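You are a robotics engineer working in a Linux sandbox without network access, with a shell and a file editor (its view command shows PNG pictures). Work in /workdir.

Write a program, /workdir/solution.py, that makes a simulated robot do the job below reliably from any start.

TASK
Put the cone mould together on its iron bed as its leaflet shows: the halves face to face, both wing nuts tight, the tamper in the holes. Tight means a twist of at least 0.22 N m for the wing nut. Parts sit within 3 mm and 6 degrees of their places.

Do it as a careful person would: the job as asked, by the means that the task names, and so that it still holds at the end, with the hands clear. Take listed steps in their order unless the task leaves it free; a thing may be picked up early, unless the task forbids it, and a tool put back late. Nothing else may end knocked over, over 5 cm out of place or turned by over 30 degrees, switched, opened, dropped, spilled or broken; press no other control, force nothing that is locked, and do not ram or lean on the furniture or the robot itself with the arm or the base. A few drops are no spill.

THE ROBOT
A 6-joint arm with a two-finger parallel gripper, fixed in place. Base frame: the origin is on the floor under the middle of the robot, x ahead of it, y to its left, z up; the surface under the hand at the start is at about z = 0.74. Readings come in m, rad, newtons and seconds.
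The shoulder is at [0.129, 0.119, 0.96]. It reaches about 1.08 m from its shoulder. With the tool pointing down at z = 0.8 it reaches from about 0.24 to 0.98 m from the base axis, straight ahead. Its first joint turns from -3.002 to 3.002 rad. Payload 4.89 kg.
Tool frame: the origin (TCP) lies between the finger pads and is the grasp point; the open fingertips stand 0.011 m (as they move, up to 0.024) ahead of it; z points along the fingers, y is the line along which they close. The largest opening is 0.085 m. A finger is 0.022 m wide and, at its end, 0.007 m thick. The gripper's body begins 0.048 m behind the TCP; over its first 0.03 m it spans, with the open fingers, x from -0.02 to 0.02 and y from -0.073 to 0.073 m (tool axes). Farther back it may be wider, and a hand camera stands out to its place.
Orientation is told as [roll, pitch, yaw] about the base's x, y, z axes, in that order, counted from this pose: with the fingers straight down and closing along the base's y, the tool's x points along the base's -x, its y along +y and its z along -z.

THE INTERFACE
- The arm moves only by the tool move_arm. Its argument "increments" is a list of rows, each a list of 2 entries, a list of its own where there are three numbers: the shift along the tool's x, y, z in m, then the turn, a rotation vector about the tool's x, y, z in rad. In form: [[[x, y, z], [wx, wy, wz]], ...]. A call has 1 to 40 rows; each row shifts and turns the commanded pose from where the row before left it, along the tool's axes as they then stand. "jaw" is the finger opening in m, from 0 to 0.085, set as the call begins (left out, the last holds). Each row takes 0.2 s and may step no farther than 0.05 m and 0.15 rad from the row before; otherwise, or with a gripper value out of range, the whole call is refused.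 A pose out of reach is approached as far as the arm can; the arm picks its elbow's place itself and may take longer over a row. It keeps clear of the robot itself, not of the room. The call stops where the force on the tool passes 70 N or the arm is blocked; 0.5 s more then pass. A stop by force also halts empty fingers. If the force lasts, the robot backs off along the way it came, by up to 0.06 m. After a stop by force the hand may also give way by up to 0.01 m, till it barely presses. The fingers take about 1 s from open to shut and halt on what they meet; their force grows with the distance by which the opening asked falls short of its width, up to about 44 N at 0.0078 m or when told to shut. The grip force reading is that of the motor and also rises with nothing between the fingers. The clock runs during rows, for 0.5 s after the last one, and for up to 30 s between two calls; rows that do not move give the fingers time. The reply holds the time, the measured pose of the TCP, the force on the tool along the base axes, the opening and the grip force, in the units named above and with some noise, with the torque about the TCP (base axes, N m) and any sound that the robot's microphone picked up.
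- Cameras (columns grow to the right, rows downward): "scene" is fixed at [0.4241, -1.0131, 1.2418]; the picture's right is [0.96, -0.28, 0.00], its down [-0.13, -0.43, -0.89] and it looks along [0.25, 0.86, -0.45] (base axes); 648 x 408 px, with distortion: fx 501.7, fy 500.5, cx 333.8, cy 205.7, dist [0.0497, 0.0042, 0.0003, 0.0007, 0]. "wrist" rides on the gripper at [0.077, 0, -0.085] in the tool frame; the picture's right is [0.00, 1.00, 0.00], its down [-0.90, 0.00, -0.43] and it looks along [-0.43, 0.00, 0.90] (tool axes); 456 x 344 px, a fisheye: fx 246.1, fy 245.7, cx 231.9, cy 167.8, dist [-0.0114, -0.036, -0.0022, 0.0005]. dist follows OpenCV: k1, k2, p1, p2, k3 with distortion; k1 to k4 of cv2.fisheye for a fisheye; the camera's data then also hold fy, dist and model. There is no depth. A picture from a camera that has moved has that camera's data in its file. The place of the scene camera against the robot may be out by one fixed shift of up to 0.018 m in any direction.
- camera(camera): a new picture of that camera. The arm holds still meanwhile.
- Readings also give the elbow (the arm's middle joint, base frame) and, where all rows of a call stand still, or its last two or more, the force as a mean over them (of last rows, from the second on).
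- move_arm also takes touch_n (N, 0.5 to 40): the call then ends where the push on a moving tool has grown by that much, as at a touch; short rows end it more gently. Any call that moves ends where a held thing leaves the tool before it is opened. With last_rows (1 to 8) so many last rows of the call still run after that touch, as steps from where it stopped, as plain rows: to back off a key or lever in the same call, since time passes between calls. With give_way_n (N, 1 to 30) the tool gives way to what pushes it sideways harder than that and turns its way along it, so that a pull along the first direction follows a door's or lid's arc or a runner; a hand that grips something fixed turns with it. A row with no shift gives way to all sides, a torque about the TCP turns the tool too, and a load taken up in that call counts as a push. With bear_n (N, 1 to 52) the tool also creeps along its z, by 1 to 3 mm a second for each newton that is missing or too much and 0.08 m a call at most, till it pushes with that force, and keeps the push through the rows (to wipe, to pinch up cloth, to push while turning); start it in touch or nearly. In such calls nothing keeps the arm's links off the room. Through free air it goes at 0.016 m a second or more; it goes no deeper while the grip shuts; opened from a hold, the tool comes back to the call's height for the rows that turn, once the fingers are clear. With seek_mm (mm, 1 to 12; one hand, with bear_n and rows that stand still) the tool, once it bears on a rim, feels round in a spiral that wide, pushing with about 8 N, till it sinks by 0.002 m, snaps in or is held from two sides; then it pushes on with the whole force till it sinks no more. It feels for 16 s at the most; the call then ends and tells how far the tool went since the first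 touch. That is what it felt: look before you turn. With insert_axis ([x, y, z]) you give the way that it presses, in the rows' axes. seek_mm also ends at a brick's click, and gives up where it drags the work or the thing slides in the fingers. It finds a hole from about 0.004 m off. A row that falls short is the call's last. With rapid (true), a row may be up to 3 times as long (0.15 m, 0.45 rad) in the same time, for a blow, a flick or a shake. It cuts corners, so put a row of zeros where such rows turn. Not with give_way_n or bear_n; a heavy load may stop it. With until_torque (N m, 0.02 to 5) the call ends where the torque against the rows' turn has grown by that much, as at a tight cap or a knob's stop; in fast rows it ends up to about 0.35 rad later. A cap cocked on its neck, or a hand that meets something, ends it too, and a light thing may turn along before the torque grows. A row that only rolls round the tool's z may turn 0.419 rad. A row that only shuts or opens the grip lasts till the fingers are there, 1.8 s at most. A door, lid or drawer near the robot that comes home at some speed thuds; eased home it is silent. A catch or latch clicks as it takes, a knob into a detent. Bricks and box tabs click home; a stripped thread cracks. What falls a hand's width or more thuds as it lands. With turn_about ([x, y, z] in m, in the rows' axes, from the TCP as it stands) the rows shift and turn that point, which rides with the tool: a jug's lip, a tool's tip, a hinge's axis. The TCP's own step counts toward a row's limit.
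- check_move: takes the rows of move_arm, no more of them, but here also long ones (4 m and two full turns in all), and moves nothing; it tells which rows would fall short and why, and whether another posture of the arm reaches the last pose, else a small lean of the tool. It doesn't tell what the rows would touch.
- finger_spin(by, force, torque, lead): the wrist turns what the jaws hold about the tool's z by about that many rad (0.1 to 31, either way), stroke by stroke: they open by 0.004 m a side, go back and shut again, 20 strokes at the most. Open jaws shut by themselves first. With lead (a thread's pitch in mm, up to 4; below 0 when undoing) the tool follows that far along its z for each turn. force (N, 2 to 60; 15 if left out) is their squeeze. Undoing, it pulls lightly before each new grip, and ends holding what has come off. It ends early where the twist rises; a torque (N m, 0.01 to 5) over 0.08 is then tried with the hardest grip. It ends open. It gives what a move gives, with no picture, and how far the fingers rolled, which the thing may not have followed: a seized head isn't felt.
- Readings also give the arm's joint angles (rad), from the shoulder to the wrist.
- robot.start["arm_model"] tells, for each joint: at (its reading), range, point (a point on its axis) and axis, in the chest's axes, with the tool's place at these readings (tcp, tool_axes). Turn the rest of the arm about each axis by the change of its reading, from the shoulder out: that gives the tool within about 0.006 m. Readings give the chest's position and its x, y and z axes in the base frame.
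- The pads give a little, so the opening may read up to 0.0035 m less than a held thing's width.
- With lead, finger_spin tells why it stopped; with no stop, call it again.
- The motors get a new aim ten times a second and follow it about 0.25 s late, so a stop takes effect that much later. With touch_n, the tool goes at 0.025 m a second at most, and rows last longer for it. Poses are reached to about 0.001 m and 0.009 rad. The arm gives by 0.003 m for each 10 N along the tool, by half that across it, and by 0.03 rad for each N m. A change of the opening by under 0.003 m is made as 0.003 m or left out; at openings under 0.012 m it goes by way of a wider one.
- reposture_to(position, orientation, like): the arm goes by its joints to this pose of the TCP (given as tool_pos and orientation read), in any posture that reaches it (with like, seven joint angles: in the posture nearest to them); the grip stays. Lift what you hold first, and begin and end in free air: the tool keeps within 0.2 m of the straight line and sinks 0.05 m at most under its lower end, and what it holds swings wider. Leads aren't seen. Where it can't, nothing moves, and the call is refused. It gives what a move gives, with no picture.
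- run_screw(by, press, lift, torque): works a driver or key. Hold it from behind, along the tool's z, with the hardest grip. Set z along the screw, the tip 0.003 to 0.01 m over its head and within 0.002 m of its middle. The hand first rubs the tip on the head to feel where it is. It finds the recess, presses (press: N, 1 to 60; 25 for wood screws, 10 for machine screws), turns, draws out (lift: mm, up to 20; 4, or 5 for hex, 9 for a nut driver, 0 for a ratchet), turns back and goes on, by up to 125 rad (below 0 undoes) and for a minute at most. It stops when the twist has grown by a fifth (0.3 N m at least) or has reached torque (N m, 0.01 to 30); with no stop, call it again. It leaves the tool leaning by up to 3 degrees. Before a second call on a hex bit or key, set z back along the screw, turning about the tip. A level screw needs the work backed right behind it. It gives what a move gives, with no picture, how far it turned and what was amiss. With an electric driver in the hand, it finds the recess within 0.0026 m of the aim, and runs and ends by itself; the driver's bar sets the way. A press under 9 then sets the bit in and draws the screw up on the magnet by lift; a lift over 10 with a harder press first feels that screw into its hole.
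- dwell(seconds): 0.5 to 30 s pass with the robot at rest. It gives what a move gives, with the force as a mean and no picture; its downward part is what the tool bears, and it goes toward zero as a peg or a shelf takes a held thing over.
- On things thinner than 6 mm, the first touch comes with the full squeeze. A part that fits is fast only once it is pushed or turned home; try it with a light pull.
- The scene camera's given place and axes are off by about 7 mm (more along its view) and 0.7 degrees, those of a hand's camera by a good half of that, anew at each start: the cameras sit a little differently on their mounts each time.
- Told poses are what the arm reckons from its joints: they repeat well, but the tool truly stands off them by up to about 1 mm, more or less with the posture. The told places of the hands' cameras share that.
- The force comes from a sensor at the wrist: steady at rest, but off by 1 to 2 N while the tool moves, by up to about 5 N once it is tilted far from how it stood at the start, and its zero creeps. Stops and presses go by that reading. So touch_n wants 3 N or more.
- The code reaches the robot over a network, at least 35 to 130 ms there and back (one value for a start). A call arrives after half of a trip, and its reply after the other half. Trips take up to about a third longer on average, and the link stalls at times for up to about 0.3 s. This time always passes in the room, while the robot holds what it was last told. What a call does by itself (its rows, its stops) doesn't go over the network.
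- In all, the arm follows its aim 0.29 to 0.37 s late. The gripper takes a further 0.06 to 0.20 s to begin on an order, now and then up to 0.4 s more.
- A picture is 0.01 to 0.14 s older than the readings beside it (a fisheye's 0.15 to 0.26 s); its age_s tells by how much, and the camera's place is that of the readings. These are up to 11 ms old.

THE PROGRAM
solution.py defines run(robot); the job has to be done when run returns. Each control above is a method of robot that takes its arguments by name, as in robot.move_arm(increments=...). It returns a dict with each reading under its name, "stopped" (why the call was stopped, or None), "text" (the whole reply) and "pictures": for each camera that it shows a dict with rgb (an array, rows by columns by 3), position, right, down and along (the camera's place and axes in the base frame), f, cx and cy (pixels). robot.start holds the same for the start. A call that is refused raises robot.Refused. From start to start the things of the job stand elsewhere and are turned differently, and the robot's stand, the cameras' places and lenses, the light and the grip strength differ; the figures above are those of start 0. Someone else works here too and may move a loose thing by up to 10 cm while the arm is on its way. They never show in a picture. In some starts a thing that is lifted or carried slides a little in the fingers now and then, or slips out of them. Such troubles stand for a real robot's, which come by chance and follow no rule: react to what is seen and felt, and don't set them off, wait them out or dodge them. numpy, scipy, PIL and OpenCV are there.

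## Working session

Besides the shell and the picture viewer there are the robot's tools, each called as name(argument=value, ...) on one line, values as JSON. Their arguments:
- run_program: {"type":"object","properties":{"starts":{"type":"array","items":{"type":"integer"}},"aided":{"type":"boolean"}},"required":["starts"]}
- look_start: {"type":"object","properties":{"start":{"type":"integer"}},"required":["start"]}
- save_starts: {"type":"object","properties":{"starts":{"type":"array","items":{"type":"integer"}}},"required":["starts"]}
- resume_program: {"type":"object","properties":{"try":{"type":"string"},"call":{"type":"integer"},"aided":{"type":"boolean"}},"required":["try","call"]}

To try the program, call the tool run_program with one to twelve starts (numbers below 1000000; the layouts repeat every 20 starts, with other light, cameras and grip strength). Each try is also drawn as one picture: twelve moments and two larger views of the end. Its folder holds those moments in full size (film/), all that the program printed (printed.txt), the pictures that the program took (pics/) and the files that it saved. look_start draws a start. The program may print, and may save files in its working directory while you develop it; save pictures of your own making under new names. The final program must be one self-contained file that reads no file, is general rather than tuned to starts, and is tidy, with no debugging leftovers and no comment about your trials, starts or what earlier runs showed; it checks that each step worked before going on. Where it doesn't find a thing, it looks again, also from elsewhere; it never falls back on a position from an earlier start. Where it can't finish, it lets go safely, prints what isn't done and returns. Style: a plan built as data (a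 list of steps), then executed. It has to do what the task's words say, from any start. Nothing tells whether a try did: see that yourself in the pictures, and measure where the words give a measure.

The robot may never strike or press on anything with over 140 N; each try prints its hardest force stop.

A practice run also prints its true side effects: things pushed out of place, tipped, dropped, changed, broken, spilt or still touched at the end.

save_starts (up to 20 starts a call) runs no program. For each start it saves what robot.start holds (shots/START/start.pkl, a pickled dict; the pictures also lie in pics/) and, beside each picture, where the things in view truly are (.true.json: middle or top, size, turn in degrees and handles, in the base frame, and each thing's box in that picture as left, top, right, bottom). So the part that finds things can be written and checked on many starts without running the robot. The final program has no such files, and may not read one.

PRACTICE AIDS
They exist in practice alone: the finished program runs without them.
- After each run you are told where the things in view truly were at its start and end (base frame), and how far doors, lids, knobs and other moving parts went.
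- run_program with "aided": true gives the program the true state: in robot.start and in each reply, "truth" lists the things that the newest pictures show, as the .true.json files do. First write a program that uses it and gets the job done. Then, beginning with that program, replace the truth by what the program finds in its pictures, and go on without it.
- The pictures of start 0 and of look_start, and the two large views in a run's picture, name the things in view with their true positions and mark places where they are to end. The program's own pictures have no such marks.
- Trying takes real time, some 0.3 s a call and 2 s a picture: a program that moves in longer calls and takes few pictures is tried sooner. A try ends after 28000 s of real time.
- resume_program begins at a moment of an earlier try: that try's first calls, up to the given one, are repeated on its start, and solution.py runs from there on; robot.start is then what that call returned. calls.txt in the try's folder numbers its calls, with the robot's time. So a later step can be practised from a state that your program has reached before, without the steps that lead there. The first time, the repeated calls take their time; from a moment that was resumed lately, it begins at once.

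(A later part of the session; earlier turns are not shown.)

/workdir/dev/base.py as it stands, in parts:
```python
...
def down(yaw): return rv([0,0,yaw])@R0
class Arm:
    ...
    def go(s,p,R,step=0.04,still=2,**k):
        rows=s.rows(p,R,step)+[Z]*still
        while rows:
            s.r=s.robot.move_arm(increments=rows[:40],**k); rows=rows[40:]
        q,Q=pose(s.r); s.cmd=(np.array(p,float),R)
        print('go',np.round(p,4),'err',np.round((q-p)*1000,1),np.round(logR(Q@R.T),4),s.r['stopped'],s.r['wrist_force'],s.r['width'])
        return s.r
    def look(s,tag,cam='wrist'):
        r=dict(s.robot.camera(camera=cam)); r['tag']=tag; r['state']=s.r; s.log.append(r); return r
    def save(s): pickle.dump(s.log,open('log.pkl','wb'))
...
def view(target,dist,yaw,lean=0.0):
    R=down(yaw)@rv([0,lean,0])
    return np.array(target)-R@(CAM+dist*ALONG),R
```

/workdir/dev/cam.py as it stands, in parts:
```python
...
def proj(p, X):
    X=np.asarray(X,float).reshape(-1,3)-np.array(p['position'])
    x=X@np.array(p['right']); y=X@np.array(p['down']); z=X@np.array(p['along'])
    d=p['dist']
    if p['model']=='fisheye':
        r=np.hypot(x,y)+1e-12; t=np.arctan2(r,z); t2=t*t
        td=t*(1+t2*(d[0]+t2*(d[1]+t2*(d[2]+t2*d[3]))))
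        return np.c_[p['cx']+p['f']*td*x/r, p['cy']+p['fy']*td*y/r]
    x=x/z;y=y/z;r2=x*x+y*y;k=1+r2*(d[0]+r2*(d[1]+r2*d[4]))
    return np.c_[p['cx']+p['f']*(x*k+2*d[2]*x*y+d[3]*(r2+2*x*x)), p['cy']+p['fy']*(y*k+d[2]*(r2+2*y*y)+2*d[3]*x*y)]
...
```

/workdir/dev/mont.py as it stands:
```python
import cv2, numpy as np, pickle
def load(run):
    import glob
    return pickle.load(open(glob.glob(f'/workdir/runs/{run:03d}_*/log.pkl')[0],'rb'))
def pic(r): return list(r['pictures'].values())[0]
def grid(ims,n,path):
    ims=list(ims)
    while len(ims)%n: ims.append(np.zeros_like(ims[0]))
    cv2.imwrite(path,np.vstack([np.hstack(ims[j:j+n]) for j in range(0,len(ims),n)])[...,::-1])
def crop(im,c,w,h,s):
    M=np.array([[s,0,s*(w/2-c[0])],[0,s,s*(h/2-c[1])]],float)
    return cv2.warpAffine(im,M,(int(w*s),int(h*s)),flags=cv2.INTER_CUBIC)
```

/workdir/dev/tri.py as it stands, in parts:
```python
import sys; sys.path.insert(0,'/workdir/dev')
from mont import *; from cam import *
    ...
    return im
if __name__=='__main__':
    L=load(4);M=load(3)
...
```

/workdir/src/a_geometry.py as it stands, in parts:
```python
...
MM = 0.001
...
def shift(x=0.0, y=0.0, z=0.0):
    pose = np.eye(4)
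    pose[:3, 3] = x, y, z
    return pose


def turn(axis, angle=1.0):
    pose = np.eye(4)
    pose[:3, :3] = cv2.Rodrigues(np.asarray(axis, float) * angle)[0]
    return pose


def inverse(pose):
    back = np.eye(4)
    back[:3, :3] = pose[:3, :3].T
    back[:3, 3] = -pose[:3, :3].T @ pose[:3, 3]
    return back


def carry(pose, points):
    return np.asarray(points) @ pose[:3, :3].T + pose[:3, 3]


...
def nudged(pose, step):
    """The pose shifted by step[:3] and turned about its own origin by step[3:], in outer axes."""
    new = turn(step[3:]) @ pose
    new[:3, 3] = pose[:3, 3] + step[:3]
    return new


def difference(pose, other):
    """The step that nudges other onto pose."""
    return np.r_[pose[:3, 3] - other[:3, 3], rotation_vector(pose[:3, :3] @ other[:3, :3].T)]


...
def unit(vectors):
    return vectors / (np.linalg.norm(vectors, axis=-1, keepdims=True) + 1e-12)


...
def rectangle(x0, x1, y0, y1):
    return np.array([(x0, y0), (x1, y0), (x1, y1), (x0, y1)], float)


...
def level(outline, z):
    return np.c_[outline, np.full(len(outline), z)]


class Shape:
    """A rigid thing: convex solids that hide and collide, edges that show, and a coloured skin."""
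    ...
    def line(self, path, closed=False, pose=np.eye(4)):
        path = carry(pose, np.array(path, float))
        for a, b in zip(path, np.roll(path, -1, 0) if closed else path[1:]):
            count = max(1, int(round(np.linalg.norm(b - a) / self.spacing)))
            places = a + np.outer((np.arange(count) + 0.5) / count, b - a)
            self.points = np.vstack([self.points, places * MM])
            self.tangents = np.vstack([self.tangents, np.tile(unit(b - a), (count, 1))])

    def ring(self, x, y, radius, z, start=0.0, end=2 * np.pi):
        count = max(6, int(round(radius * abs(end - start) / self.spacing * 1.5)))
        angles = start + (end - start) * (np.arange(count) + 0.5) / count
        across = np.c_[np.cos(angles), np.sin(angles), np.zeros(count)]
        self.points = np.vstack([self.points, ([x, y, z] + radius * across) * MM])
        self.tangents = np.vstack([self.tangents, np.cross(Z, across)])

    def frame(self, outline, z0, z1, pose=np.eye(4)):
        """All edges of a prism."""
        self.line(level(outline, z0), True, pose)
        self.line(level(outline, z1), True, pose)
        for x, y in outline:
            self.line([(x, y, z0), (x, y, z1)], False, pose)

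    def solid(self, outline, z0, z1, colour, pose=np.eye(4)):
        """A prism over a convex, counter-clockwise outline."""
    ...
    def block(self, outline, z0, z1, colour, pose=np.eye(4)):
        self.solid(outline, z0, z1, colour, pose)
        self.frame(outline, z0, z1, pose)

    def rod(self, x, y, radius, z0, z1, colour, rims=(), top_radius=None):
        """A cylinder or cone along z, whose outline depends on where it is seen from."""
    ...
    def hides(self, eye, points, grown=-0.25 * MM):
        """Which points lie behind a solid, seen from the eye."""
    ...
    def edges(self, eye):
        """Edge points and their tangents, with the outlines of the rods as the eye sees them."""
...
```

View /workdir/v/a.png

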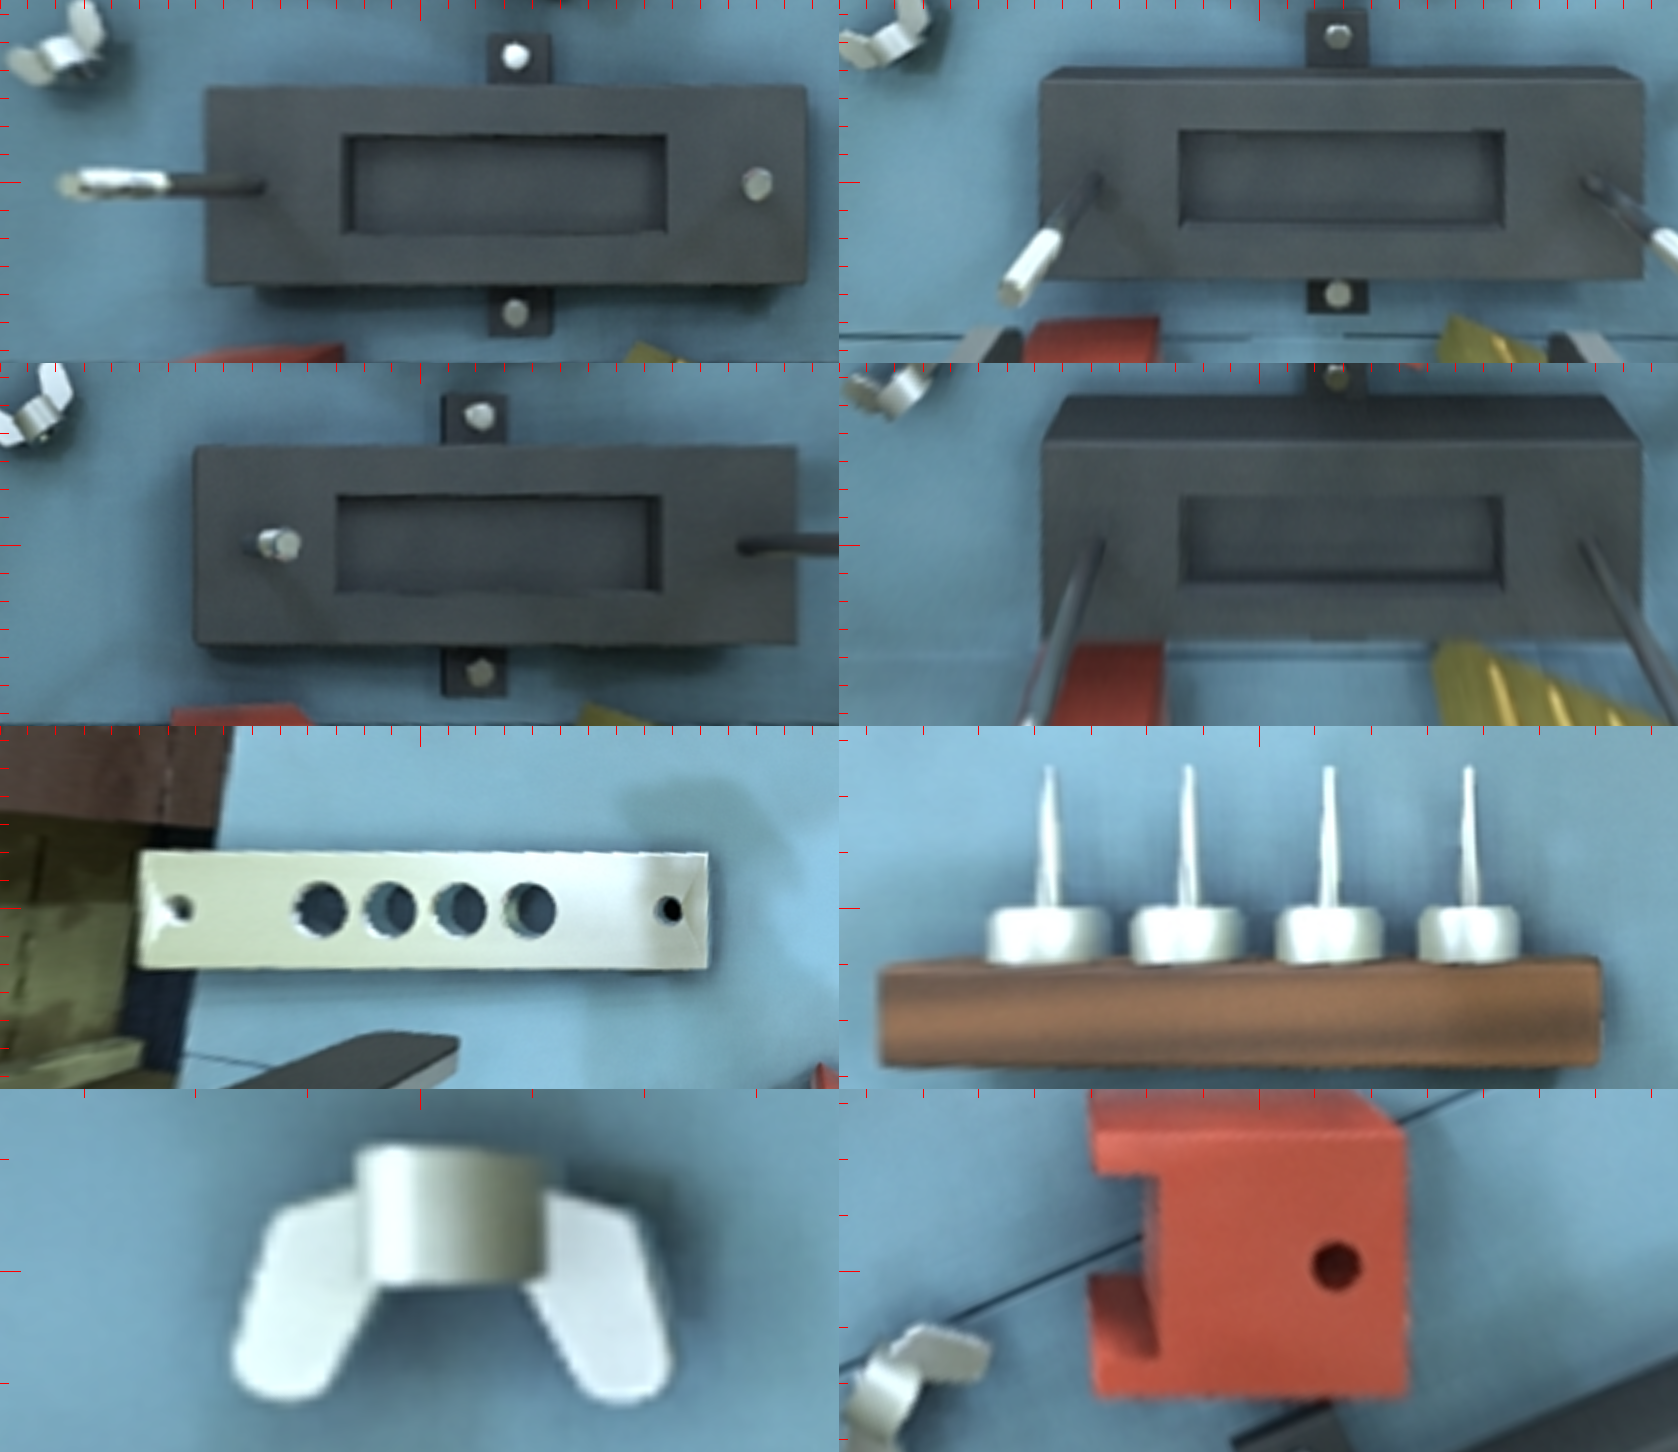

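```bash
cd /workdir; cat > src/c_vision.py <<'E'


# ------------------------------------------------------------------ pictures and model fitting

@dataclass(eq=False)
class Body:
    """A shape at a pose. It is expected at anchor, within slack (shift, then turn, in base axes)."""
    shape: Shape
    pose: np.ndarray
    slack: np.ndarray = field(default_factory=lambda: np.array([0.02, 0.02, 0.02, 0.5, 0.5, 0.5]))
    anchor: np.ndarray = None


class View:
    """One picture with its camera. mount corrects the told place of the camera, in its own axes."""

    def __init__(self, picture, mount, tool=None, opening=None):
        self.picture, self.mount, self.tool, self.opening = picture, mount, tool, opening
        self.told = np.eye(4)
        self.told[:3] = np.transpose([picture[key] for key in ("right", "down", "along", "position")])
        self.told[:3, :3] = Rotation.from_matrix(self.told[:3, :3]).as_matrix()
        self.rgb = cv2.GaussianBlur(picture["rgb"].astype(np.float32), (0, 0), 0.6)
        rows, columns = np.indices(self.rgb.shape[:2])
        self.clear = np.zeros(rows.shape, bool)
        self.clear[3:-3, 3:-3] = True
        if picture["model"] == "fisheye":
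            self.clear &= np.hypot(columns - picture["cx"], rows - picture["cy"]) < 0.95 * picture["f"]

    @property
    def pose(self):
        return self.told @ self.mount

    def lens(self, points):
        x, y, z = np.moveaxis(points, -1, 0)
        k = self.picture["dist"]
        if self.picture["model"] == "fisheye":
            radius = np.hypot(x, y) + 1e-12
            angle = np.arctan2(radius, z)
            scale = angle * np.polyval([k[3], k[2], k[1], k[0], 1], np.minimum(angle, 1.4) ** 2) / radius
            u, v = x * scale, y * scale
        else:
            x, y = x / np.maximum(z, 1e-3), y / np.maximum(z, 1e-3)
            square = x * x + y * y
            scale = np.polyval([k[4], k[1], k[0], 1], np.minimum(square, 2.0))
            u = x * scale + 2 * k[2] * x * y + k[3] * (square + 2 * x * x)
            v = y * scale + k[2] * (square + 2 * y * y) + 2 * k[3] * x * y
        return np.stack([self.picture["cx"] + self.picture["f"] * u, self.picture["cy"] + self.picture["fy"] * v], -1)

    def project(self, points):
        return self.lens(carry(inverse(self.pose), points))

    def at(self, image, pixels):
        """The image's values at the nearest pixels."""
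        height, width = image.shape[:2]
        return image[np.clip(np.rint(pixels[..., 1]), 0, height - 1).astype(int),
                     np.clip(np.rint(pixels[..., 0]), 0, width - 1).astype(int)]

    def sees(self, points, blockers):
        seen = self.at(self.clear, self.project(points))
        for body in blockers:
            if seen.any():
                back = inverse(body.pose)
                seen[seen] = ~body.shape.hides(carry(back, self.pose[:3, 3]), carry(back, points[seen]))
        return seen


class Trace:
    """The visible edges of a body in one view, and the steps in colour found across each."""

    def __init__(self, body, view, blockers, reach):
        self.body, self.view = body, view
        points, tangents = body.shape.edges(carry(inverse(body.pose), view.pose[:3, 3]))
        seen = view.sees(carry(body.pose, points), [body] + [b for b in blockers if b is not body])
        self.points = points[seen]
        pixels = view.project(carry(body.pose, self.points))
        along = view.project(carry(body.pose, self.points + MM * tangents[seen])) - pixels
        self.size = np.minimum(np.linalg.norm(along, axis=1) * body.shape.spacing / 2.5, 1.0)
        along = unit(along)
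        self.normals = along[:, ::-1] * [1, -1]
        offsets = np.arange(-reach - 1.0, reach + 1.1, 0.5)
        self.steps = np.zeros((len(pixels), len(offsets) - 4))
        self.strength = np.zeros_like(self.steps)
        if not len(pixels):
            return
        across = (pixels[:, None] + offsets[:, None] * self.normals[:, None]).astype(np.float32)
        profile = sum(cv2.remap(view.rgb, across + (slide * along[:, None]).astype(np.float32), None, cv2.INTER_CUBIC)
                      for slide in (-1, 0, 1)) / 3
        slope = np.linalg.norm(profile[:, 2:] - profile[:, :-2], axis=2)
        before, here, after = slope[:, :-2], slope[:, 1:-1], slope[:, 2:]
        peak = (here > before) & (here >= after) & view.at(view.clear, across[:, 2:-2])
        fine = 0.25 * (after - before) / np.maximum(2 * here - before - after, 1e-6)
        self.steps = np.sum(pixels * self.normals, 1)[:, None] + offsets[2:-2] + np.where(peak, fine, 0)
        self.strength = np.where(peak, here ** 2 / (here ** 2 + 8.0 ** 2) * (1 + here / 100), 0)

    def match(self, spread):
        """For each edge point: how far off (px) its likeliest step lies, and how much that counts."""
        pixels = self.view.project(carry(self.body.pose, self.points))
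        misses = self.steps - np.sum(pixels * self.normals, 1)[:, None]
        weights = self.strength / (1 + (misses / spread) ** 2) ** 2
        best = np.arange(len(misses)), weights.argmax(1)
        return misses[best], weights[best] * self.size

    def slopes(self):
        """How each miss changes with a nudge of the body, and with one of the camera on its mount."""
        camera = self.view.pose
        places = carry(self.body.pose, self.points)
        local = carry(inverse(camera), places)
        pixels = self.view.lens(local)
        rate = np.stack([np.sum((self.view.lens(local + 1e-6 * axis) - pixels) * self.normals, 1) / 1e-6
                         for axis in (X, Y, Z)], 1)
        outer = rate @ camera[:3, :3].T
        return (np.c_[outer, np.cross(places - self.body.pose[:3, 3], outer)],
                -np.c_[rate, np.cross(local, rate)])
E
cat > dev/measure.py <<'E'
import sys; sys.path.insert(0,'/workdir/dev')
from mont import *
exec(open('/workdir/src/a_geometry.py').read()+open('/workdir/src/c_vision.py').read())
np.set_printoptions(precision=3,suppress=True,linewidth=170)
def bed(d):
    s=Shape(3.0); L,W,H,pl,pw,pd=[d[k] for k in 'L W H pl pw pd'.split()]
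    s.solid(rectangle(-L,L,-W,W),0,H-pd,0)
    for r in (rectangle(-L,-pl,-W,W),rectangle(pl,L,-W,W),rectangle(-L,L,pw,W),rectangle(-L,L,-W,-pw)): s.solid(r,0,H,0)
    s.frame(rectangle(-L,L,-W,W),0,H); s.line(level(rectangle(-pl,pl,-pw,pw),H),True); s.line(level(rectangle(-pl,pl,-pw,pw),H-pd),True)
    for g in (1,-1):
        s.rod(g*d['sx'],0,d['sr0'],H,d['sm'],0); s.rod(g*d['sx'],0,d['sr'],d['sm'],d['st'],0,rims=(d['st'],))
        s.block(rectangle(-d['tw'],d['tw'],W,d['tl']),0,d['th'],0,turn(Z,(g<0)*np.pi))
    return s
def plate(d):
    s=Shape(2.0); s.block(rectangle(-d['L'],d['L'],-d['W'],d['W']),0,d['H'],0)
    for g in (1,-1): s.ring(g*d['sx'],0,d['sr'],d['H'])
    for g in (-1.5,-.5,.5,1.5): s.ring(g*d['p'],0,d['r'],d['H'])
    return s
def clamp(d):
    s=Shape(2.0); a,b,c,W,w,w2,H=[d[k] for k in 'a b c W w w2 H'.split()]
    s.solid(rectangle(-b,a,-W,W),0,H,0); s.solid(rectangle(-c,-b,w,W),0,H,0); s.solid(rectangle(-c,-b,-W,-w),0,H,0)
    s.frame(np.array([(a,-W),(a,W),(-c,W),(-c,w2),(-b,w),(-b,-w),(-c,-w2),(-c,-W)]),0,H); s.ring(0,0,d['r'],H)
    return s
def half(d):
    s=Shape(2.0); L,W,H,p,r=[d[k] for k in 'L W H p r'.split()]
    s.solid(rectangle(-L,L,0,W),0,H,0)
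    s.line(level(rectangle(-L,L,0,W),0),True); s.line(level(np.array([(-L,0),(-L,W),(L,W),(L,0)]),H))
    for x,y in rectangle(-L,L,0,W): s.line([(x,y,0),(x,y,H)])
    for g in (-1.5,-.5,.5,1.5): s.ring(g*p,0,r,H,0,np.pi)
    xs=[-L]+[g*p+k*r for g in (-1.5,-.5,.5,1.5) for k in (-1,1)]+[L]
    for a,b in zip(xs[::2],xs[1::2]): s.line([(a,0,H),(b,0,H)])
    return s
def tamper(d):
    s=Shape(2.0); s.block(rectangle(-d['L'],d['L'],-d['W'],d['W']),0,d['H'],0)
    for g in (-1.5,-.5,.5,1.5):
        s.rod(g*d['p'],0,d['r'],-d['c'],0,0,rims=(-d['c'],)); s.rod(g*d['p'],0,d['r1'],-d['e'],-d['c'],0,rims=(-d['e'],),top_radius=d['r0'])
    return s
def nut(d):
    s=Shape(1.0); s.rod(0,0,d['r'],0,d['h'],0,rims=(0,d['h']),top_radius=d['r1'])
    w=np.array([(d['x%d'%i],d['z%d'%i]) for i in range(8)])
    for g in (0,np.pi):
        T=turn(Z,g)@turn(X,np.pi/2); s.solid(w,-d['t'],d['t'],0,T)
        for z in (-d['t'],d['t']): s.line(level(w,z),False,T)
    return s
def rest(d):
    s=Shape(2.0); s.block(rectangle(-d['l'],d['l'],-d['W0'],d['W0']),0,d['h'],0)
    for g in (0,np.pi): s.block(rectangle(d['l'],d['L'],-d['W'],d['W']),0,d['H'],0,turn(Z,g))
    return s
def pads(d):
    s=Shape(1.5)
    for g in (0,np.pi): s.block(rectangle(-d['x'],d['x'],d['w'],d['w']+d['t']),d['tip']-d['l'],d['tip'],0,turn(Z,g))
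    return s
def toolpose(v):
    C=np.eye(4); C[:3,:3]=np.array([[0,1,0],[-0.9024,0,-0.431],[-0.431,0,0.9024]]).T
    return C
def draw(v,bodies,s=3,c=None,w=300,h=230,block=None):
    if c is None: c=v.project(bodies[0].pose[:3,3][None])[0]
    im=crop(v.picture['rgb'],c,w,h,s)
    for b in bodies:
        t=Trace(b,v,block or bodies,2)
        for q in v.project(carry(b.pose,t.points)):
            cv2.circle(im,tuple(np.rint((q-c+[w/2,h/2])*s*16).astype(int)),12,(255,0,255),-1,cv2.LINE_AA,4)
    return im
def solve(items,mount,cal,spreads=(6,4,3,2,1.5,1,1,.7,.7,.7),dimsfrom=3):
    # items: [maker,dims,free,Body,views]
    for it,spread in enumerate(spreads):
        n=6+sum(6+len(i[2]) for i in items); H=np.zeros((n,n)); g=np.zeros(n); o=6; q=[]
        H[:6,:6]=np.diag(1/np.array([.004]*3+[.007]*3)**2)*(1 if cal else 1e9); g[:6]=-H[:6,:6]@difference(mount,np.eye(4))*cal
        for mk,d,free,b,views in items:
            b.shape=mk(d); alts=[mk({**d,k:d[k]+0.002}) for k in free]; W=[]
            for v in views:
                t=Trace(b,v,[i[3] for i in items if i[0] not in (pads,)],max(2,2*spread))
                if not len(t.points): continue
                m,w=t.match(spread); Jb,Jc=t.slopes(); J=np.zeros((len(m),n)); J[:,o:o+6]=Jb; J[:,:6]=Jc
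                eye=carry(inverse(b.pose),v.pose[:3,3]); P=b.shape.edges(eye)[0]
                idx=[np.argmin(np.linalg.norm(P-p,axis=1)) for p in t.points]
                for k,a in enumerate(alts):
                    Q=a.edges(eye)[0]
                    if len(Q)==len(P): J[:,o+6+k]=np.sum(((Q-P)[idx]@b.pose[:3,:3].T)*Jb[:,:3],1)/0.002
                H+=J.T@(J*w[:,None]); g+=J.T@(w*m); W.append(np.mean(np.abs(m)<0.6))
            Pr=np.diag(1/b.slack**2); H[o:o+6,o:o+6]+=Pr; g[o:o+6]+=Pr@difference(b.anchor,b.pose)
            for k in range(len(free)): H[o+6+k,o+6+k]+=2 if it>=dimsfrom else 1e9
            o+=6+len(free); q.append(np.round(W,2))
        x=np.linalg.solve(H,g); mount[:]=mount@nudged(np.eye(4),x[:6]); o=6
        for mk,d,free,b,views in items:
            b.pose=nudged(b.pose,x[o:o+6])
            for k,key in enumerate(free): d[key]+=x[o+6+k]
            o+=6+len(free)
    print('mount',difference(mount,np.eye(4))*1000)
    for (mk,d,free,b,views),w in zip(items,q): print(mk.__name__,b.pose[:3,3]*1000,np.degrees(Rotation.from_matrix(b.pose[:3,:3]).as_euler('xyz')),{k:round(float(v),2) for k,v in d.items()},w)
def flat(T,z=1e-5,t=1e-4): return Body(None,T,np.array([.02,.02,z,t,t,.5]),T.copy())
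if __name__=='__main__':
    mount=np.eye(4); L=load(4); M=load(3)
    V=lambda tag,S=L:[View(pic(r),mount) for r in S if r['tag']==tag]
    D=lambda **k:k
    r=np.radians
    items=[[bed,D(L=107,W=35.5,H=18,pl=58,pw=17.5,pd=6,sx=87,sr0=4,sr=4,sm=60,st=80,tw=12,tl=56,th=4),None,flat(shift(.774,-.340,.74)@turn(Z,np.pi/2)),V('bed')],
     [plate,D(L=102,W=21,H=10,sx=87,sr=5,p=25,r=9.5),None,flat(shift(.599,-.499,.74)@turn(Z,r(99))),V('plate')],
     [clamp,D(a=13,b=31,c=43,W=24,w=16.5,w2=16.5,H=34,r=4.5),None,flat(shift(.668,-.332,.74)@turn(Z,r(66))@shift(.015)),V('clamp')+V('bed')],
     [half,D(L=56,W=16,H=46,p=25,r=9),None,flat(shift(.68,-.062,.74)@turn(Z,r(178))@shift(0,-.008)),V('half',M)],
     [tamper,D(L=61,W=9,H=18,p=25,r=8.7,c=9,e=34,r0=2,r1=1),None,flat(shift(.571,-.141,.749)@turn(Z,r(88))@turn(X,np.pi/2)@shift(0,0,.008),.001,.02),V('tamper')],
     [nut,D(r=8.5,r1=8.2,h=11,t=1.5,**{k+str(i):v for i,p in enumerate([(8,3),(16,5.3),(19.5,18),(18.8,20.7),(16,22),(13,21.8),(11,20),(6.5,11)]) for k,v in zip('xz',p)}),None,flat(shift(.724,-.508,.7485)@turn(Z,r(-52))@turn(X,np.pi/2)@shift(0,0,-.011),.0001,.02),V('nut')+V('nut',M)],
     [rest,D(l=49,L=61,W=20,W0=19.5,h=6,H=42),None,flat(shift(.775,-.17,.74)),V('rest')]]
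    for i in items: i[2]=list(i[1]); i[3].shape=i[0](i[1])
    solve(items[:1],mount,1,(10,8,6,6,4,4,3,3,2,2,1.5,1.5,1,1),2)
    solve(items,mount,0,(6,6,4,4,3,3,2,2,1.5,1),4)
    solve(items,mount,1,(1.5,1,1,1,.7,.7,.7,.7),0)
    B=[i[3] for i in items]
    grid([draw(items[0][4][k],B,2.6,None,320,210) for k in (1,4)]+[draw(i[4][1],[i[3]],5.2,None,160,105) for i in items[2:5]]+[draw(items[5][4][1],[items[5][3]],10.4,None,80,52.5),draw(items[1][4][0],[items[1][3]],2.6,None,320,210),draw(items[6][4][0],[items[6][3]],4,None,208,136.5)],2,'/workdir/v/a.png')
    pickle.dump(mount,open('/workdir/dev/mount0.pkl','wb'))
E
time python3 dev/measure.py
```

```text
mount [-0.519  1.172 -4.857 -1.628  0.2   -1.313]
bed [ 775.283 -340.444  740.001] [-0.001  0.001 90.09 ] {'L': 109.97, 'W': 36.38, 'H': 18.3, 'pl': 59.29, 'pw': 18.17, 'pd': -0.93, 'sx': 89.92, 'sr0': 3.98, 'sr': 3.98, 'sm': 60.01, 'st': 84.36, 'tw': 12.67, 'tl': 59.86, 'th': 0.98} [0.73 0.72 0.76 0.73 0.79 0.69 0.78 0.68 0.77]
mount [-0.519  1.172 -4.857 -1.628  0.2   -1.313]
bed [ 775.34  -340.429  740.   ] [-0.001  0.001 90.088] {'L': 109.88, 'W': 36.41, 'H': 17.99, 'pl': 59.25, 'pw': 18.24, 'pd': -1.35, 'sx': 89.95, 'sr0': 3.95, 'sr': 3.98, 'sm': 60.01, 'st': 84.29, 'tw': 12.68, 'tl': 59.9, 'th': 0.88} [0.73 0.75 0.78 0.81 0.81 0.71 0.79 0.68 0.77]
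plate [ 600.245 -500.996  740.   ] [-0.     0.001 98.871] {'L': 104.86, 'W': 21.59, 'H': 9.24, 'sx': 90.25, 'sr': 4.76, 'p': 25.69, 'r': 9.83} [0.76 0.75 0.67 0.83]
clamp [ 672.357 -318.997  740.   ] [-0.     0.    66.145] {'a': 12.82, 'b': 32.54, 'c': 45.06, 'W': 24.08, 'w': 16.5, 'w2': 17.52, 'H': 34.32, 'r': 4.22} [0.55 0.53 0.47 0.65 0.8  0.3  0.36 0.42 0.34 0.64 0.83 0.59 0.81]
half [680.689 -54.737 740.   ] [ -0.      0.    178.567] {'L': 57.55, 'W': 16.54, 'H': 46.5, 'p': 25.67, 'r': 9.54} [0.9  0.98 0.97 0.92]
tamper [ 579.636 -142.478  749.722] [89.574 -0.016 88.19 ] {'L': 62.64, 'W': 8.14, 'H': 18.01, 'p': 25.84, 'r': 8.62, 'c': 9.0, 'e': 34.0, 'r0': 1.55, 'r1': 0.87} [0.6  0.67 0.52 0.61]
nut [ 733.814 -502.544  748.673] [ 88.087  -0.15  -52.448] {'r': 8.43, 'r1': 8.12, 'h': 11.72, 't': -0.0, 'x0': 8.11, 'z0': 2.62, 'x1': 16.75, 'z1': 5.45, 'x2': 20.37, 'z2': 18.41, 'x3': 19.45, 'z3': 21.1, 'x4': 16.17, 'z4': 22.54, 'x5': 13.17, 'z5': 22.23, 'x6': 11.24, 'z6': 20.36, 'x7': 6.42, 'z7': 11.04} [0.81 0.63 0.65 0.73 0.82 0.7  0.6  0.79]
rest [ 773.64  -166.917  740.   ] [-0.    -0.    -0.258] {'l': 49.68, 'L': 61.42, 'W': 20.13, 'W0': 19.5, 'h': 5.82, 'H': 43.73} [0.4  0.39 0.3  0.4 ]
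mount [-0.281  1.48   1.034  0.468 -0.786 -2.205]
bed [ 775.449 -340.943  740.001] [-0.001  0.001 90.116] {'L': 106.69, 'W': 35.62, 'H': 17.84, 'pl': 57.85, 'pw': 17.94, 'pd': -1.43, 'sx': 87.83, 'sr0': 3.91, 'sr': 3.98, 'sm': 60.01, 'st': 82.75, 'tw': 12.36, 'tl': 58.57, 'th': 1.08} [0.84 0.74 0.8  0.81 0.84 0.79 0.76 0.6  0.76]
plate [ 599.353 -499.282  740.   ] [-0.     0.001 98.904] {'L': 101.35, 'W': 20.86, 'H': 9.05, 'sx': 87.24, 'sr': 4.53, 'p': 24.85, 'r': 9.47} [0.8  0.75 0.68 0.78]
clamp [ 674.368 -319.514  740.   ] [-0.    -0.    66.181] {'a': 12.52, 'b': 31.61, 'c': 43.52, 'W': 23.61, 'w': 16.5, 'w2': 16.58, 'H': 33.31, 'r': 4.19} [0.78 0.79 0.83 0.85 0.88 0.83 0.81 0.85 0.74 0.93 0.79 0.61 0.87]
half [680.672 -54.991 740.   ] [ -0.      0.    178.604] {'L': 55.81, 'W': 16.01, 'H': 45.74, 'p': 24.89, 'r': 9.25} [0.91 0.99 0.99 0.93]
tamper [ 579.622 -142.451  749.417] [89.536  0.023 88.239] {'L': 60.38, 'W': 7.75, 'H': 17.24, 'p': 24.91, 'r': 8.55, 'c': 9.0, 'e': 34.0, 'r0': 1.51, 'r1': 0.78} [0.63 0.73 0.51 0.69]
nut [ 733.434 -502.768  748.627] [ 87.692  -0.056 -52.433] {'r': 8.19, 'r1': 7.88, 'h': 11.22, 't': -0.0, 'x0': 8.13, 'z0': 2.56, 'x1': 16.08, 'z1': 5.34, 'x2': 19.56, 'z2': 17.8, 'x3': 18.57, 'z3': 20.28, 'x4': 15.73, 'z4': 21.5, 'x5': 13.16, 'z5': 21.46, 'x6': 11.03, 'z6': 19.91, 'x7': 6.39, 'z7': 11.06} [0.79 0.64 0.72 0.8  0.83 0.68 0.67 0.68]
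rest [ 773.987 -167.24   740.   ] [-0.     0.    -0.583] {'l': 48.58, 'L': 59.88, 'W': 19.06, 'W0': 19.5, 'h': 3.77, 'H': 42.96} [0.36 0.39 0.41 0.44]
real	0m32.379s
user	1m0.040s
sys	0m0.587s
```

View /workdir/v/a.png

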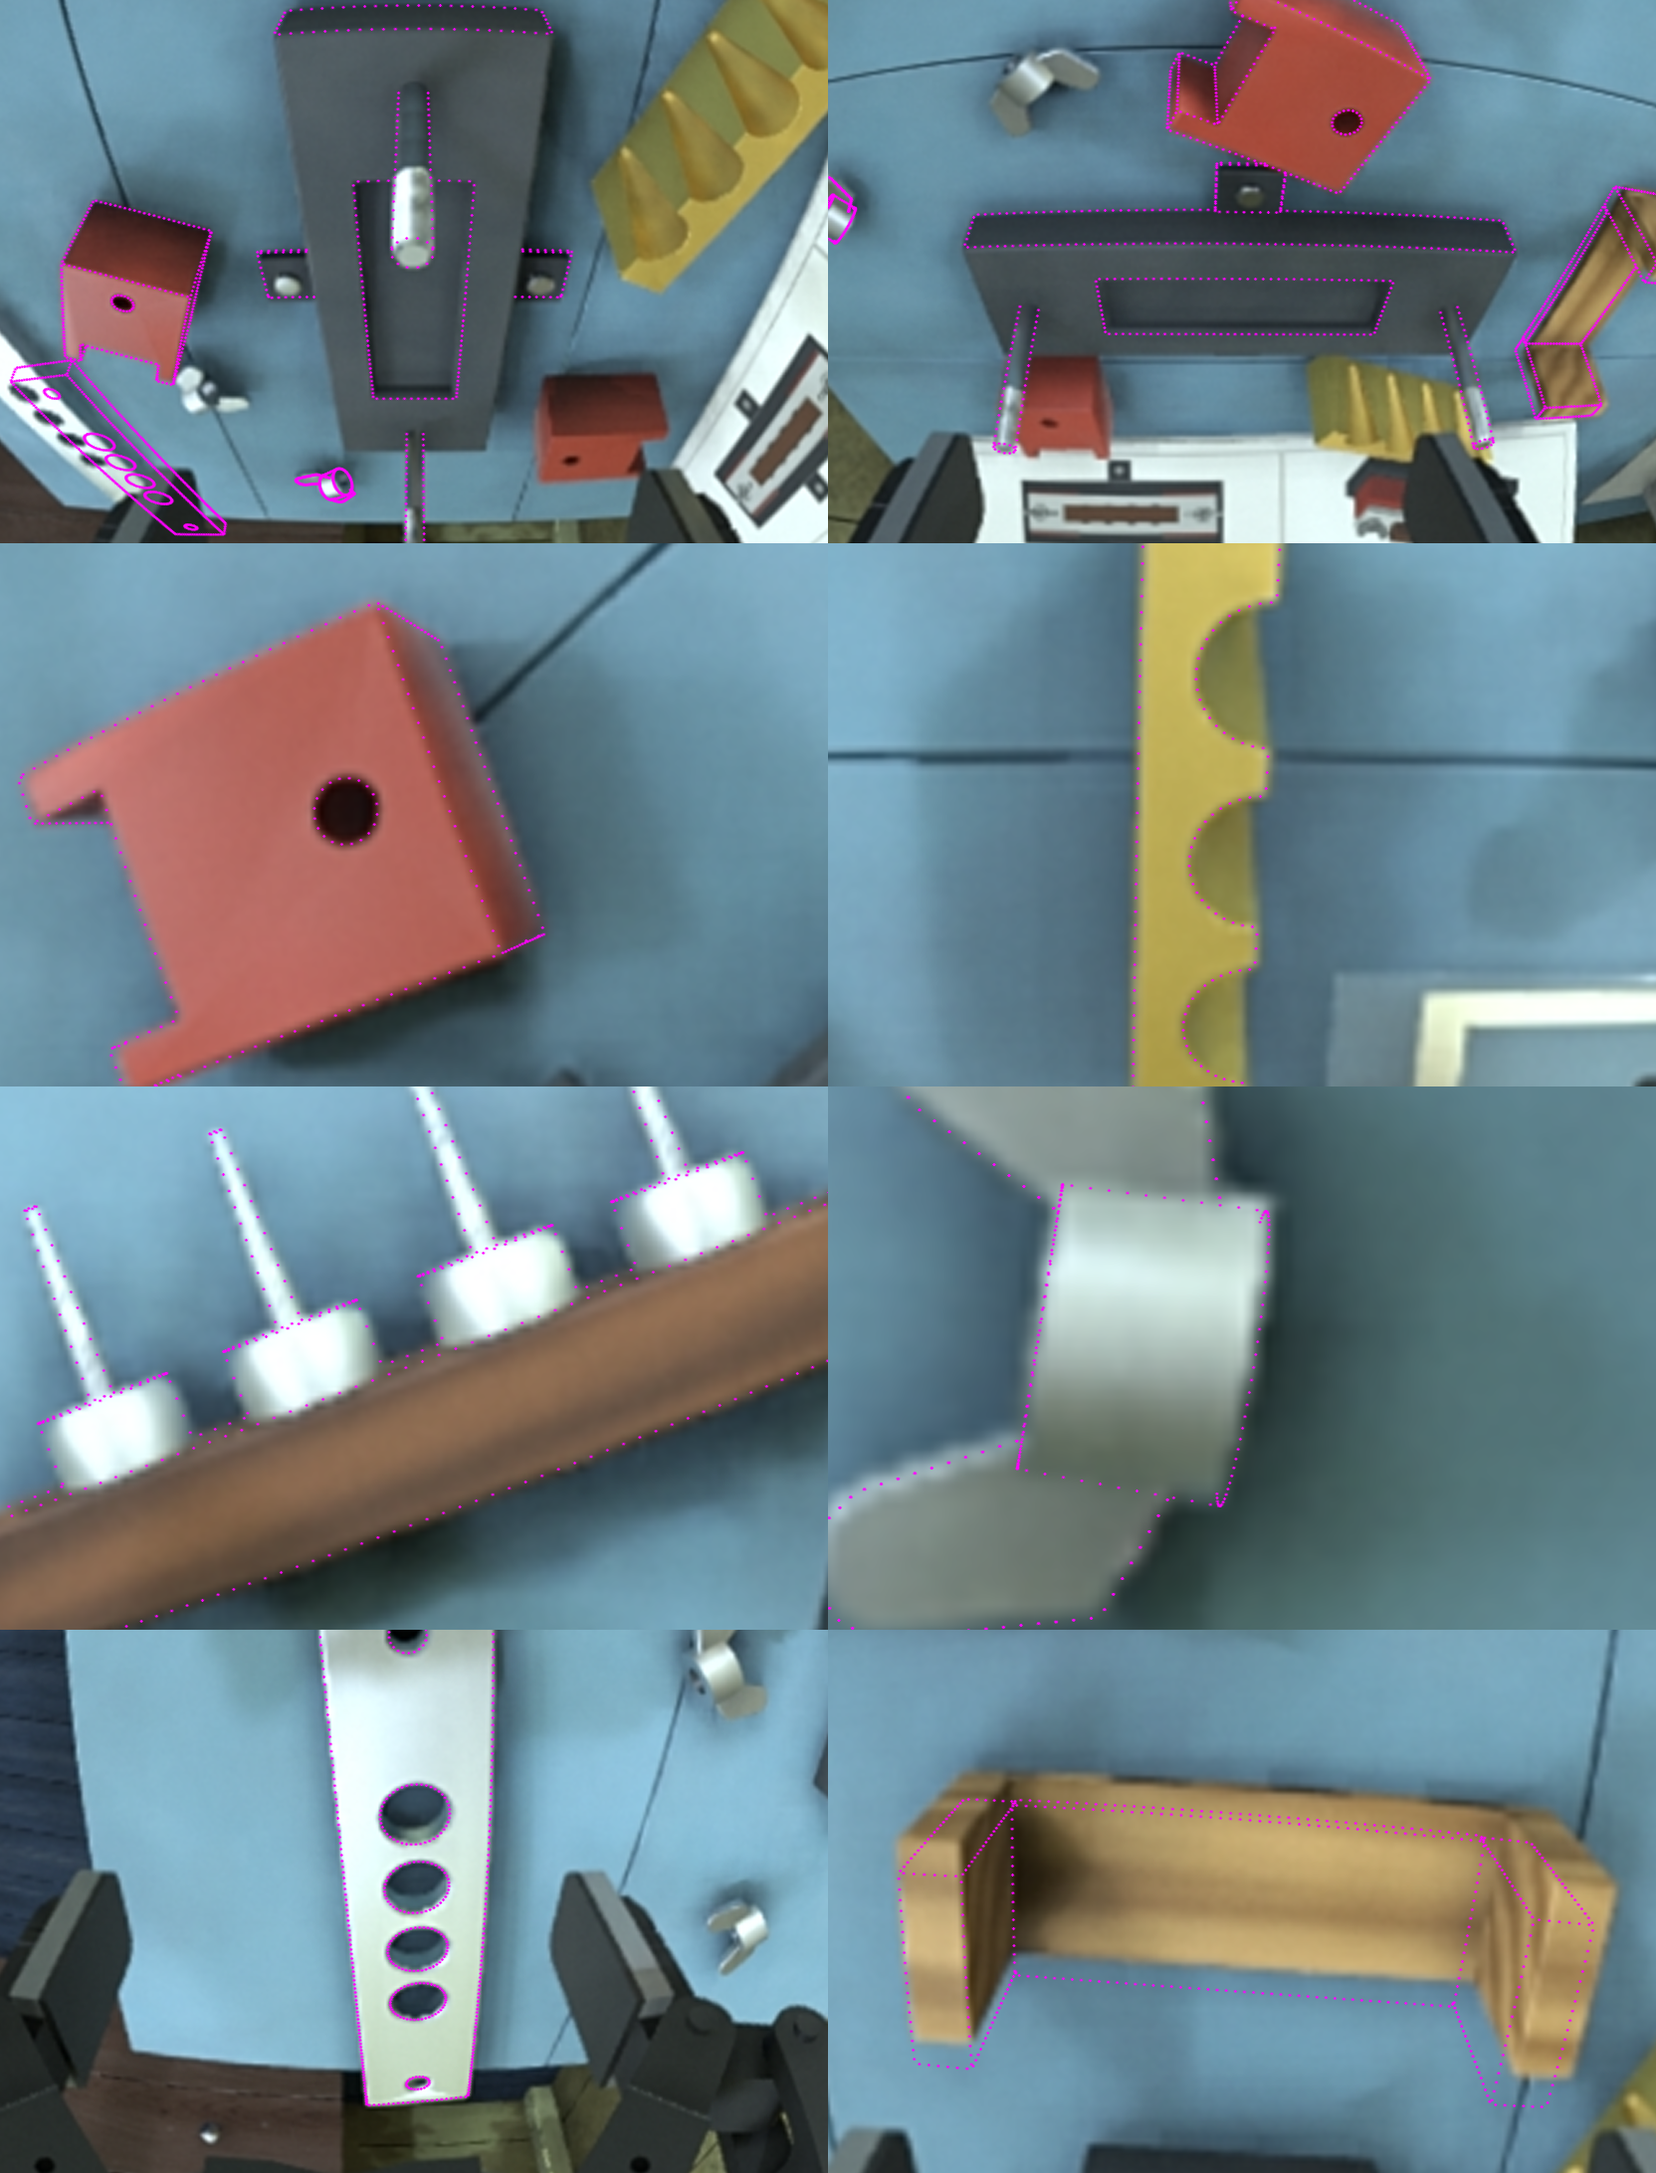

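```bash
cd /workdir; cat dev/base.py > solution.py; cat >> solution.py <<'E'
def run(robot):
    a=Arm(robot)
    p=np.array([0.7754,-0.341,0.86]); R=down(1.5708)
    a.go(p,R)
    rng=np.random.default_rng(0)
    print('from above, offsets')
    for i in range(12):
        q=p+[0.00025*i,0,0]
        rows=a.rows(q+[0,0,0.003],R); a.cmd=(q+[0,0,0.003],R); rows+=a.rows(q,R)+[Z]*2; a.cmd=(q,R)
        a.r=robot.move_arm(increments=rows); print(np.round((pose(a.r)[0]-q)*1000,1),a.r['orientation'],a.r['joint angles'])
    print('same again')
    for i in range(4):
        rows=a.rows(q+[0,0,0.003],R); a.cmd=(q+[0,0,0.003],R); rows+=a.rows(q,R)+[Z]*2; a.cmd=(q,R)
        a.r=robot.move_arm(increments=rows); print(np.round((pose(a.r)[0]-q)*1000,1),a.r['orientation'])
    print('y ramp')
    for i in range(10):
        q=q+[0,0.0003,0]; a.go(q,R)
    print('1.5 steps')
    for i in range(8):
        q=q+[0,0,-0.0015]; a.go(q,R)
    a.go(p,R,jaw=0.004,still=6)
    for name,xy in (('pocket',(0.7754,-0.341)),('top',(0.7754+0.029,-0.341+0.02)),('table',(0.70,-0.25))):
        R=down(1.5708)
        a.go([xy[0],xy[1],0.86],R); a.go([xy[0],xy[1],0.795],R)
        a.go([xy[0],xy[1],0.755],R,step=0.0015,still=0,touch_n=4); print(name,a.r['text'])
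        a.r=robot.dwell(seconds=0.5); print(a.r['tool_pos'],a.r['wrist_force'])
        a.cmd=pose(a.r); a.go([xy[0],xy[1],0.86],R)
    a.go([0.72,-0.3,0.86],down(0),jaw=0.085)
    for t,d,yaw,lean in (([0.7754,-0.341,0.755],0.15,0,0),([0.7754,-0.341,0.755],0.15,0,-0.5),([0.7754,-0.341,0.755],0.15,0,0.4),([0.7754,-0.30,0.755],0.17,1.57,0.0)):
        p,R=view(t,d,yaw,lean)
        if yaw: a.go([0.77,-0.33,0.87],down(0)); a.go([0.77,-0.33,0.87],R); p[2]+=0.01
        a.go(p,R); a.look('pocket')
    a.go([0.7,-0.35,0.88],down(1.15))
    for lean in (0,-0.5):
        a.go(*view([0.662,-0.346,0.757],0.16,1.15,lean)); a.look('clamp')
    a.save()
E
```

```text
(no output)
```

run_program(starts=[0])

```text
start 0: the program ran to its end; ended at 106 s after 67 calls; force stops 0; side effects: none; picture: runs/005_start0/film.png
truly, at the start (base frame, m): mould half middle [0.864, -0.247, 0.763], turned -113.0 degrees; end clamp middle [0.668, -0.332, 0.757], turned 66.0 degrees; mould half middle [0.68, -0.062, 0.763], turned 178.0 degrees; end clamp middle [0.865, -0.431, 0.757], turned -178.0 degrees; filling plate middle [0.571, -0.45, 0.745], turned -81.0 degrees; pin tamper middle [0.571, -0.141, 0.749], turned 88.0 degrees; wing nut middle [0.724, -0.508, 0.748], turned -52.0 degrees; wing nut middle [0.677, -0.409, 0.748], turned 125.0 degrees; cork middle [0.57, 0.0, 0.75], turned -90.0 degrees; match holder middle [0.645, 0.04, 0.768], turned -90.0 degrees; cork middle [0.57, 0.06, 0.75], turned -90.0 degrees; cork middle [0.57, 0.12, 0.75], turned -90.0 degrees; brass burner middle [0.645, 0.14, 0.768], turned -90.0 degrees; sliding lid middle [0.765, 0.047, 0.75], turned -90.0 degrees; cork middle [0.57, 0.18, 0.75], turned -90.0 degrees
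truly, at the end (base frame, m): mould half middle [0.864, -0.247, 0.763], turned -113.0 degrees; end clamp middle [0.668, -0.332, 0.757], turned 66.0 degrees; mould half middle [0.68, -0.062, 0.763], turned 178.0 degrees; end clamp middle [0.865, -0.431, 0.757], turned -178.0 degrees; filling plate middle [0.571, -0.45, 0.745], turned -81.0 degrees; pin tamper middle [0.571, -0.141, 0.749], turned 88.0 degrees; wing nut middle [0.724, -0.508, 0.748], turned -52.0 degrees; wing nut middle [0.677, -0.409, 0.748], turned 125.0 degrees; mould leaflet middle [1.022, -0.302, 0.873], turned -88.0 degrees; cork middle [0.57, 0.0, 0.75], turned -90.0 degrees; match holder middle [0.645, 0.04, 0.768], turned -90.0 degrees; sliding lid middle [0.765, 0.047, 0.75], turned -90.0 degrees; cork middle [0.57, 0.06, 0.75], turned -90.0 degrees
1.0, 0.0], [0.0, 0.0, 1.0]]
stopped in row 9: the force on the tool changed by as much as was asked; the commanded pose now lies on the row's line, as far along as the tool got
[0.8043, -0.3204, 0.7842] [0.3, 0.7, 0.4]
go [ 0.8044 -0.321   0.86  ] err [-0.4  0.  -0.5] [-0.007   0.002  -0.0068] None [0.0, -0.3, -0.6] 0.0032
go [ 0.7  -0.25  0.86] err [ 0.7  0.9 -0.3] [-0.007   0.002  -0.0068] None [0.5, -0.1, -0.1] 0.0032
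go [ 0.7   -0.25   0.795] err [ 0.5  1.  -0.6] [-0.007   0.003  -0.0068] None [-0.1, 0.0, 0.4] 0.0032
go [ 0.7   -0.25   0.755] err [0.2 0.6 9. ] [-0.005   0.003  -0.0068] stopped in row 23: the force on the tool changed by as much as was asked; the commanded pose now lies on the row's line, as far along as the tool got [0.0, 0.4, -0.1] 0.0032
table time: 79.6
tool_pos: [0.7002, -0.2494, 0.764]
orientation: [0.003, 0.005, 1.564]
wrist_force: [0.0, 0.4, -0.1]
wrist_torque: [-0.03, 0.01, 0.01]
width: 0.0032
grasp_force: 0.0
joint angles: [-0.565, 0.742, 0.0, 1.58, 2.321, 1.578, -2.129]
elbow: [0.3059, -0.148, 1.2729]
joints allow a turn about the tool's z of: [5.061, -0.873]
chest position: [0.0001, -0.0001, 0.9599]
chest axes: [[1.0, 0.0, 0.0], [0.0, 1.0, 0.0], [0.0, 0.0, 1.0]]
stopped in row 23: the force on the tool changed by as much as was asked; the commanded pose now lies on the row's line, as far along as the tool got
[0.7003, -0.2494, 0.764] [0.1, 0.4, -0.2]
go [ 0.7  -0.25  0.86] err [-0.3 -0.2 -0.4] [ 0.002  -0.002   0.0002] None [0.3, 0.6, -0.3] 0.0032
go [ 0.72 -0.3   0.86] err [ 0.3 -0.1 -0.2] [-0.     0.002  0.005] None [0.1, 0.5, 0.4] 0.0852
go [ 0.7877 -0.341   0.8054] err [-0.3  0.1 -0.6] [-0.     0.002  0.005] None [0.2, 1.0, 0.2] 0.0852
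go [ 0.7621 -0.341   0.8051] err [ 0.6 -0.4 -0.2] [-0.     0.003  0.005] None [-1.3, -1.0, 0.3] 0.0852
go [ 0.8064 -0.341   0.7966] err [ 0.   0.3 -0.1] [-0.     0.001  0.002] None [1.4, 0.6, 0.4] 0.0852
go [ 0.77 -0.33  0.87] err [ 0.6  0.  -0.1] [-0.     0.004  0.002] None [0.3, 0.3, -0.5] 0.0852
go [ 0.77 -0.33  0.87] err [ 0.6 -0.4 -0.2] [-0.     0.005  0.003] None [0.3, -0.1, 0.4] 0.0852
go [ 0.7754 -0.2963  0.8334] err [-0.4  0.1  0.2] [0.    0.005 0.001] None [0.3, 0.1, -0.3] 0.0852
go [ 0.7  -0.35  0.88] err [ 0.1 -0.1 -0.2] [0.0039 0.0038 0.004 ] None [-0.4, -0.2, 0.1] 0.0852
go [ 0.6653 -0.3387  0.8164] err [ 0.2 -0.3 -0.1] [0.0039 0.0038 0.004 ] None [-0.1, 0.0, 0.8] 0.0852
go [ 0.6533 -0.3655  0.813 ] err [ 0.2 -0.4 -0.1] [ 0.0016  0.0012 -0.001 ] None [-0.1, -1.4, 0.0] 0.0852
```

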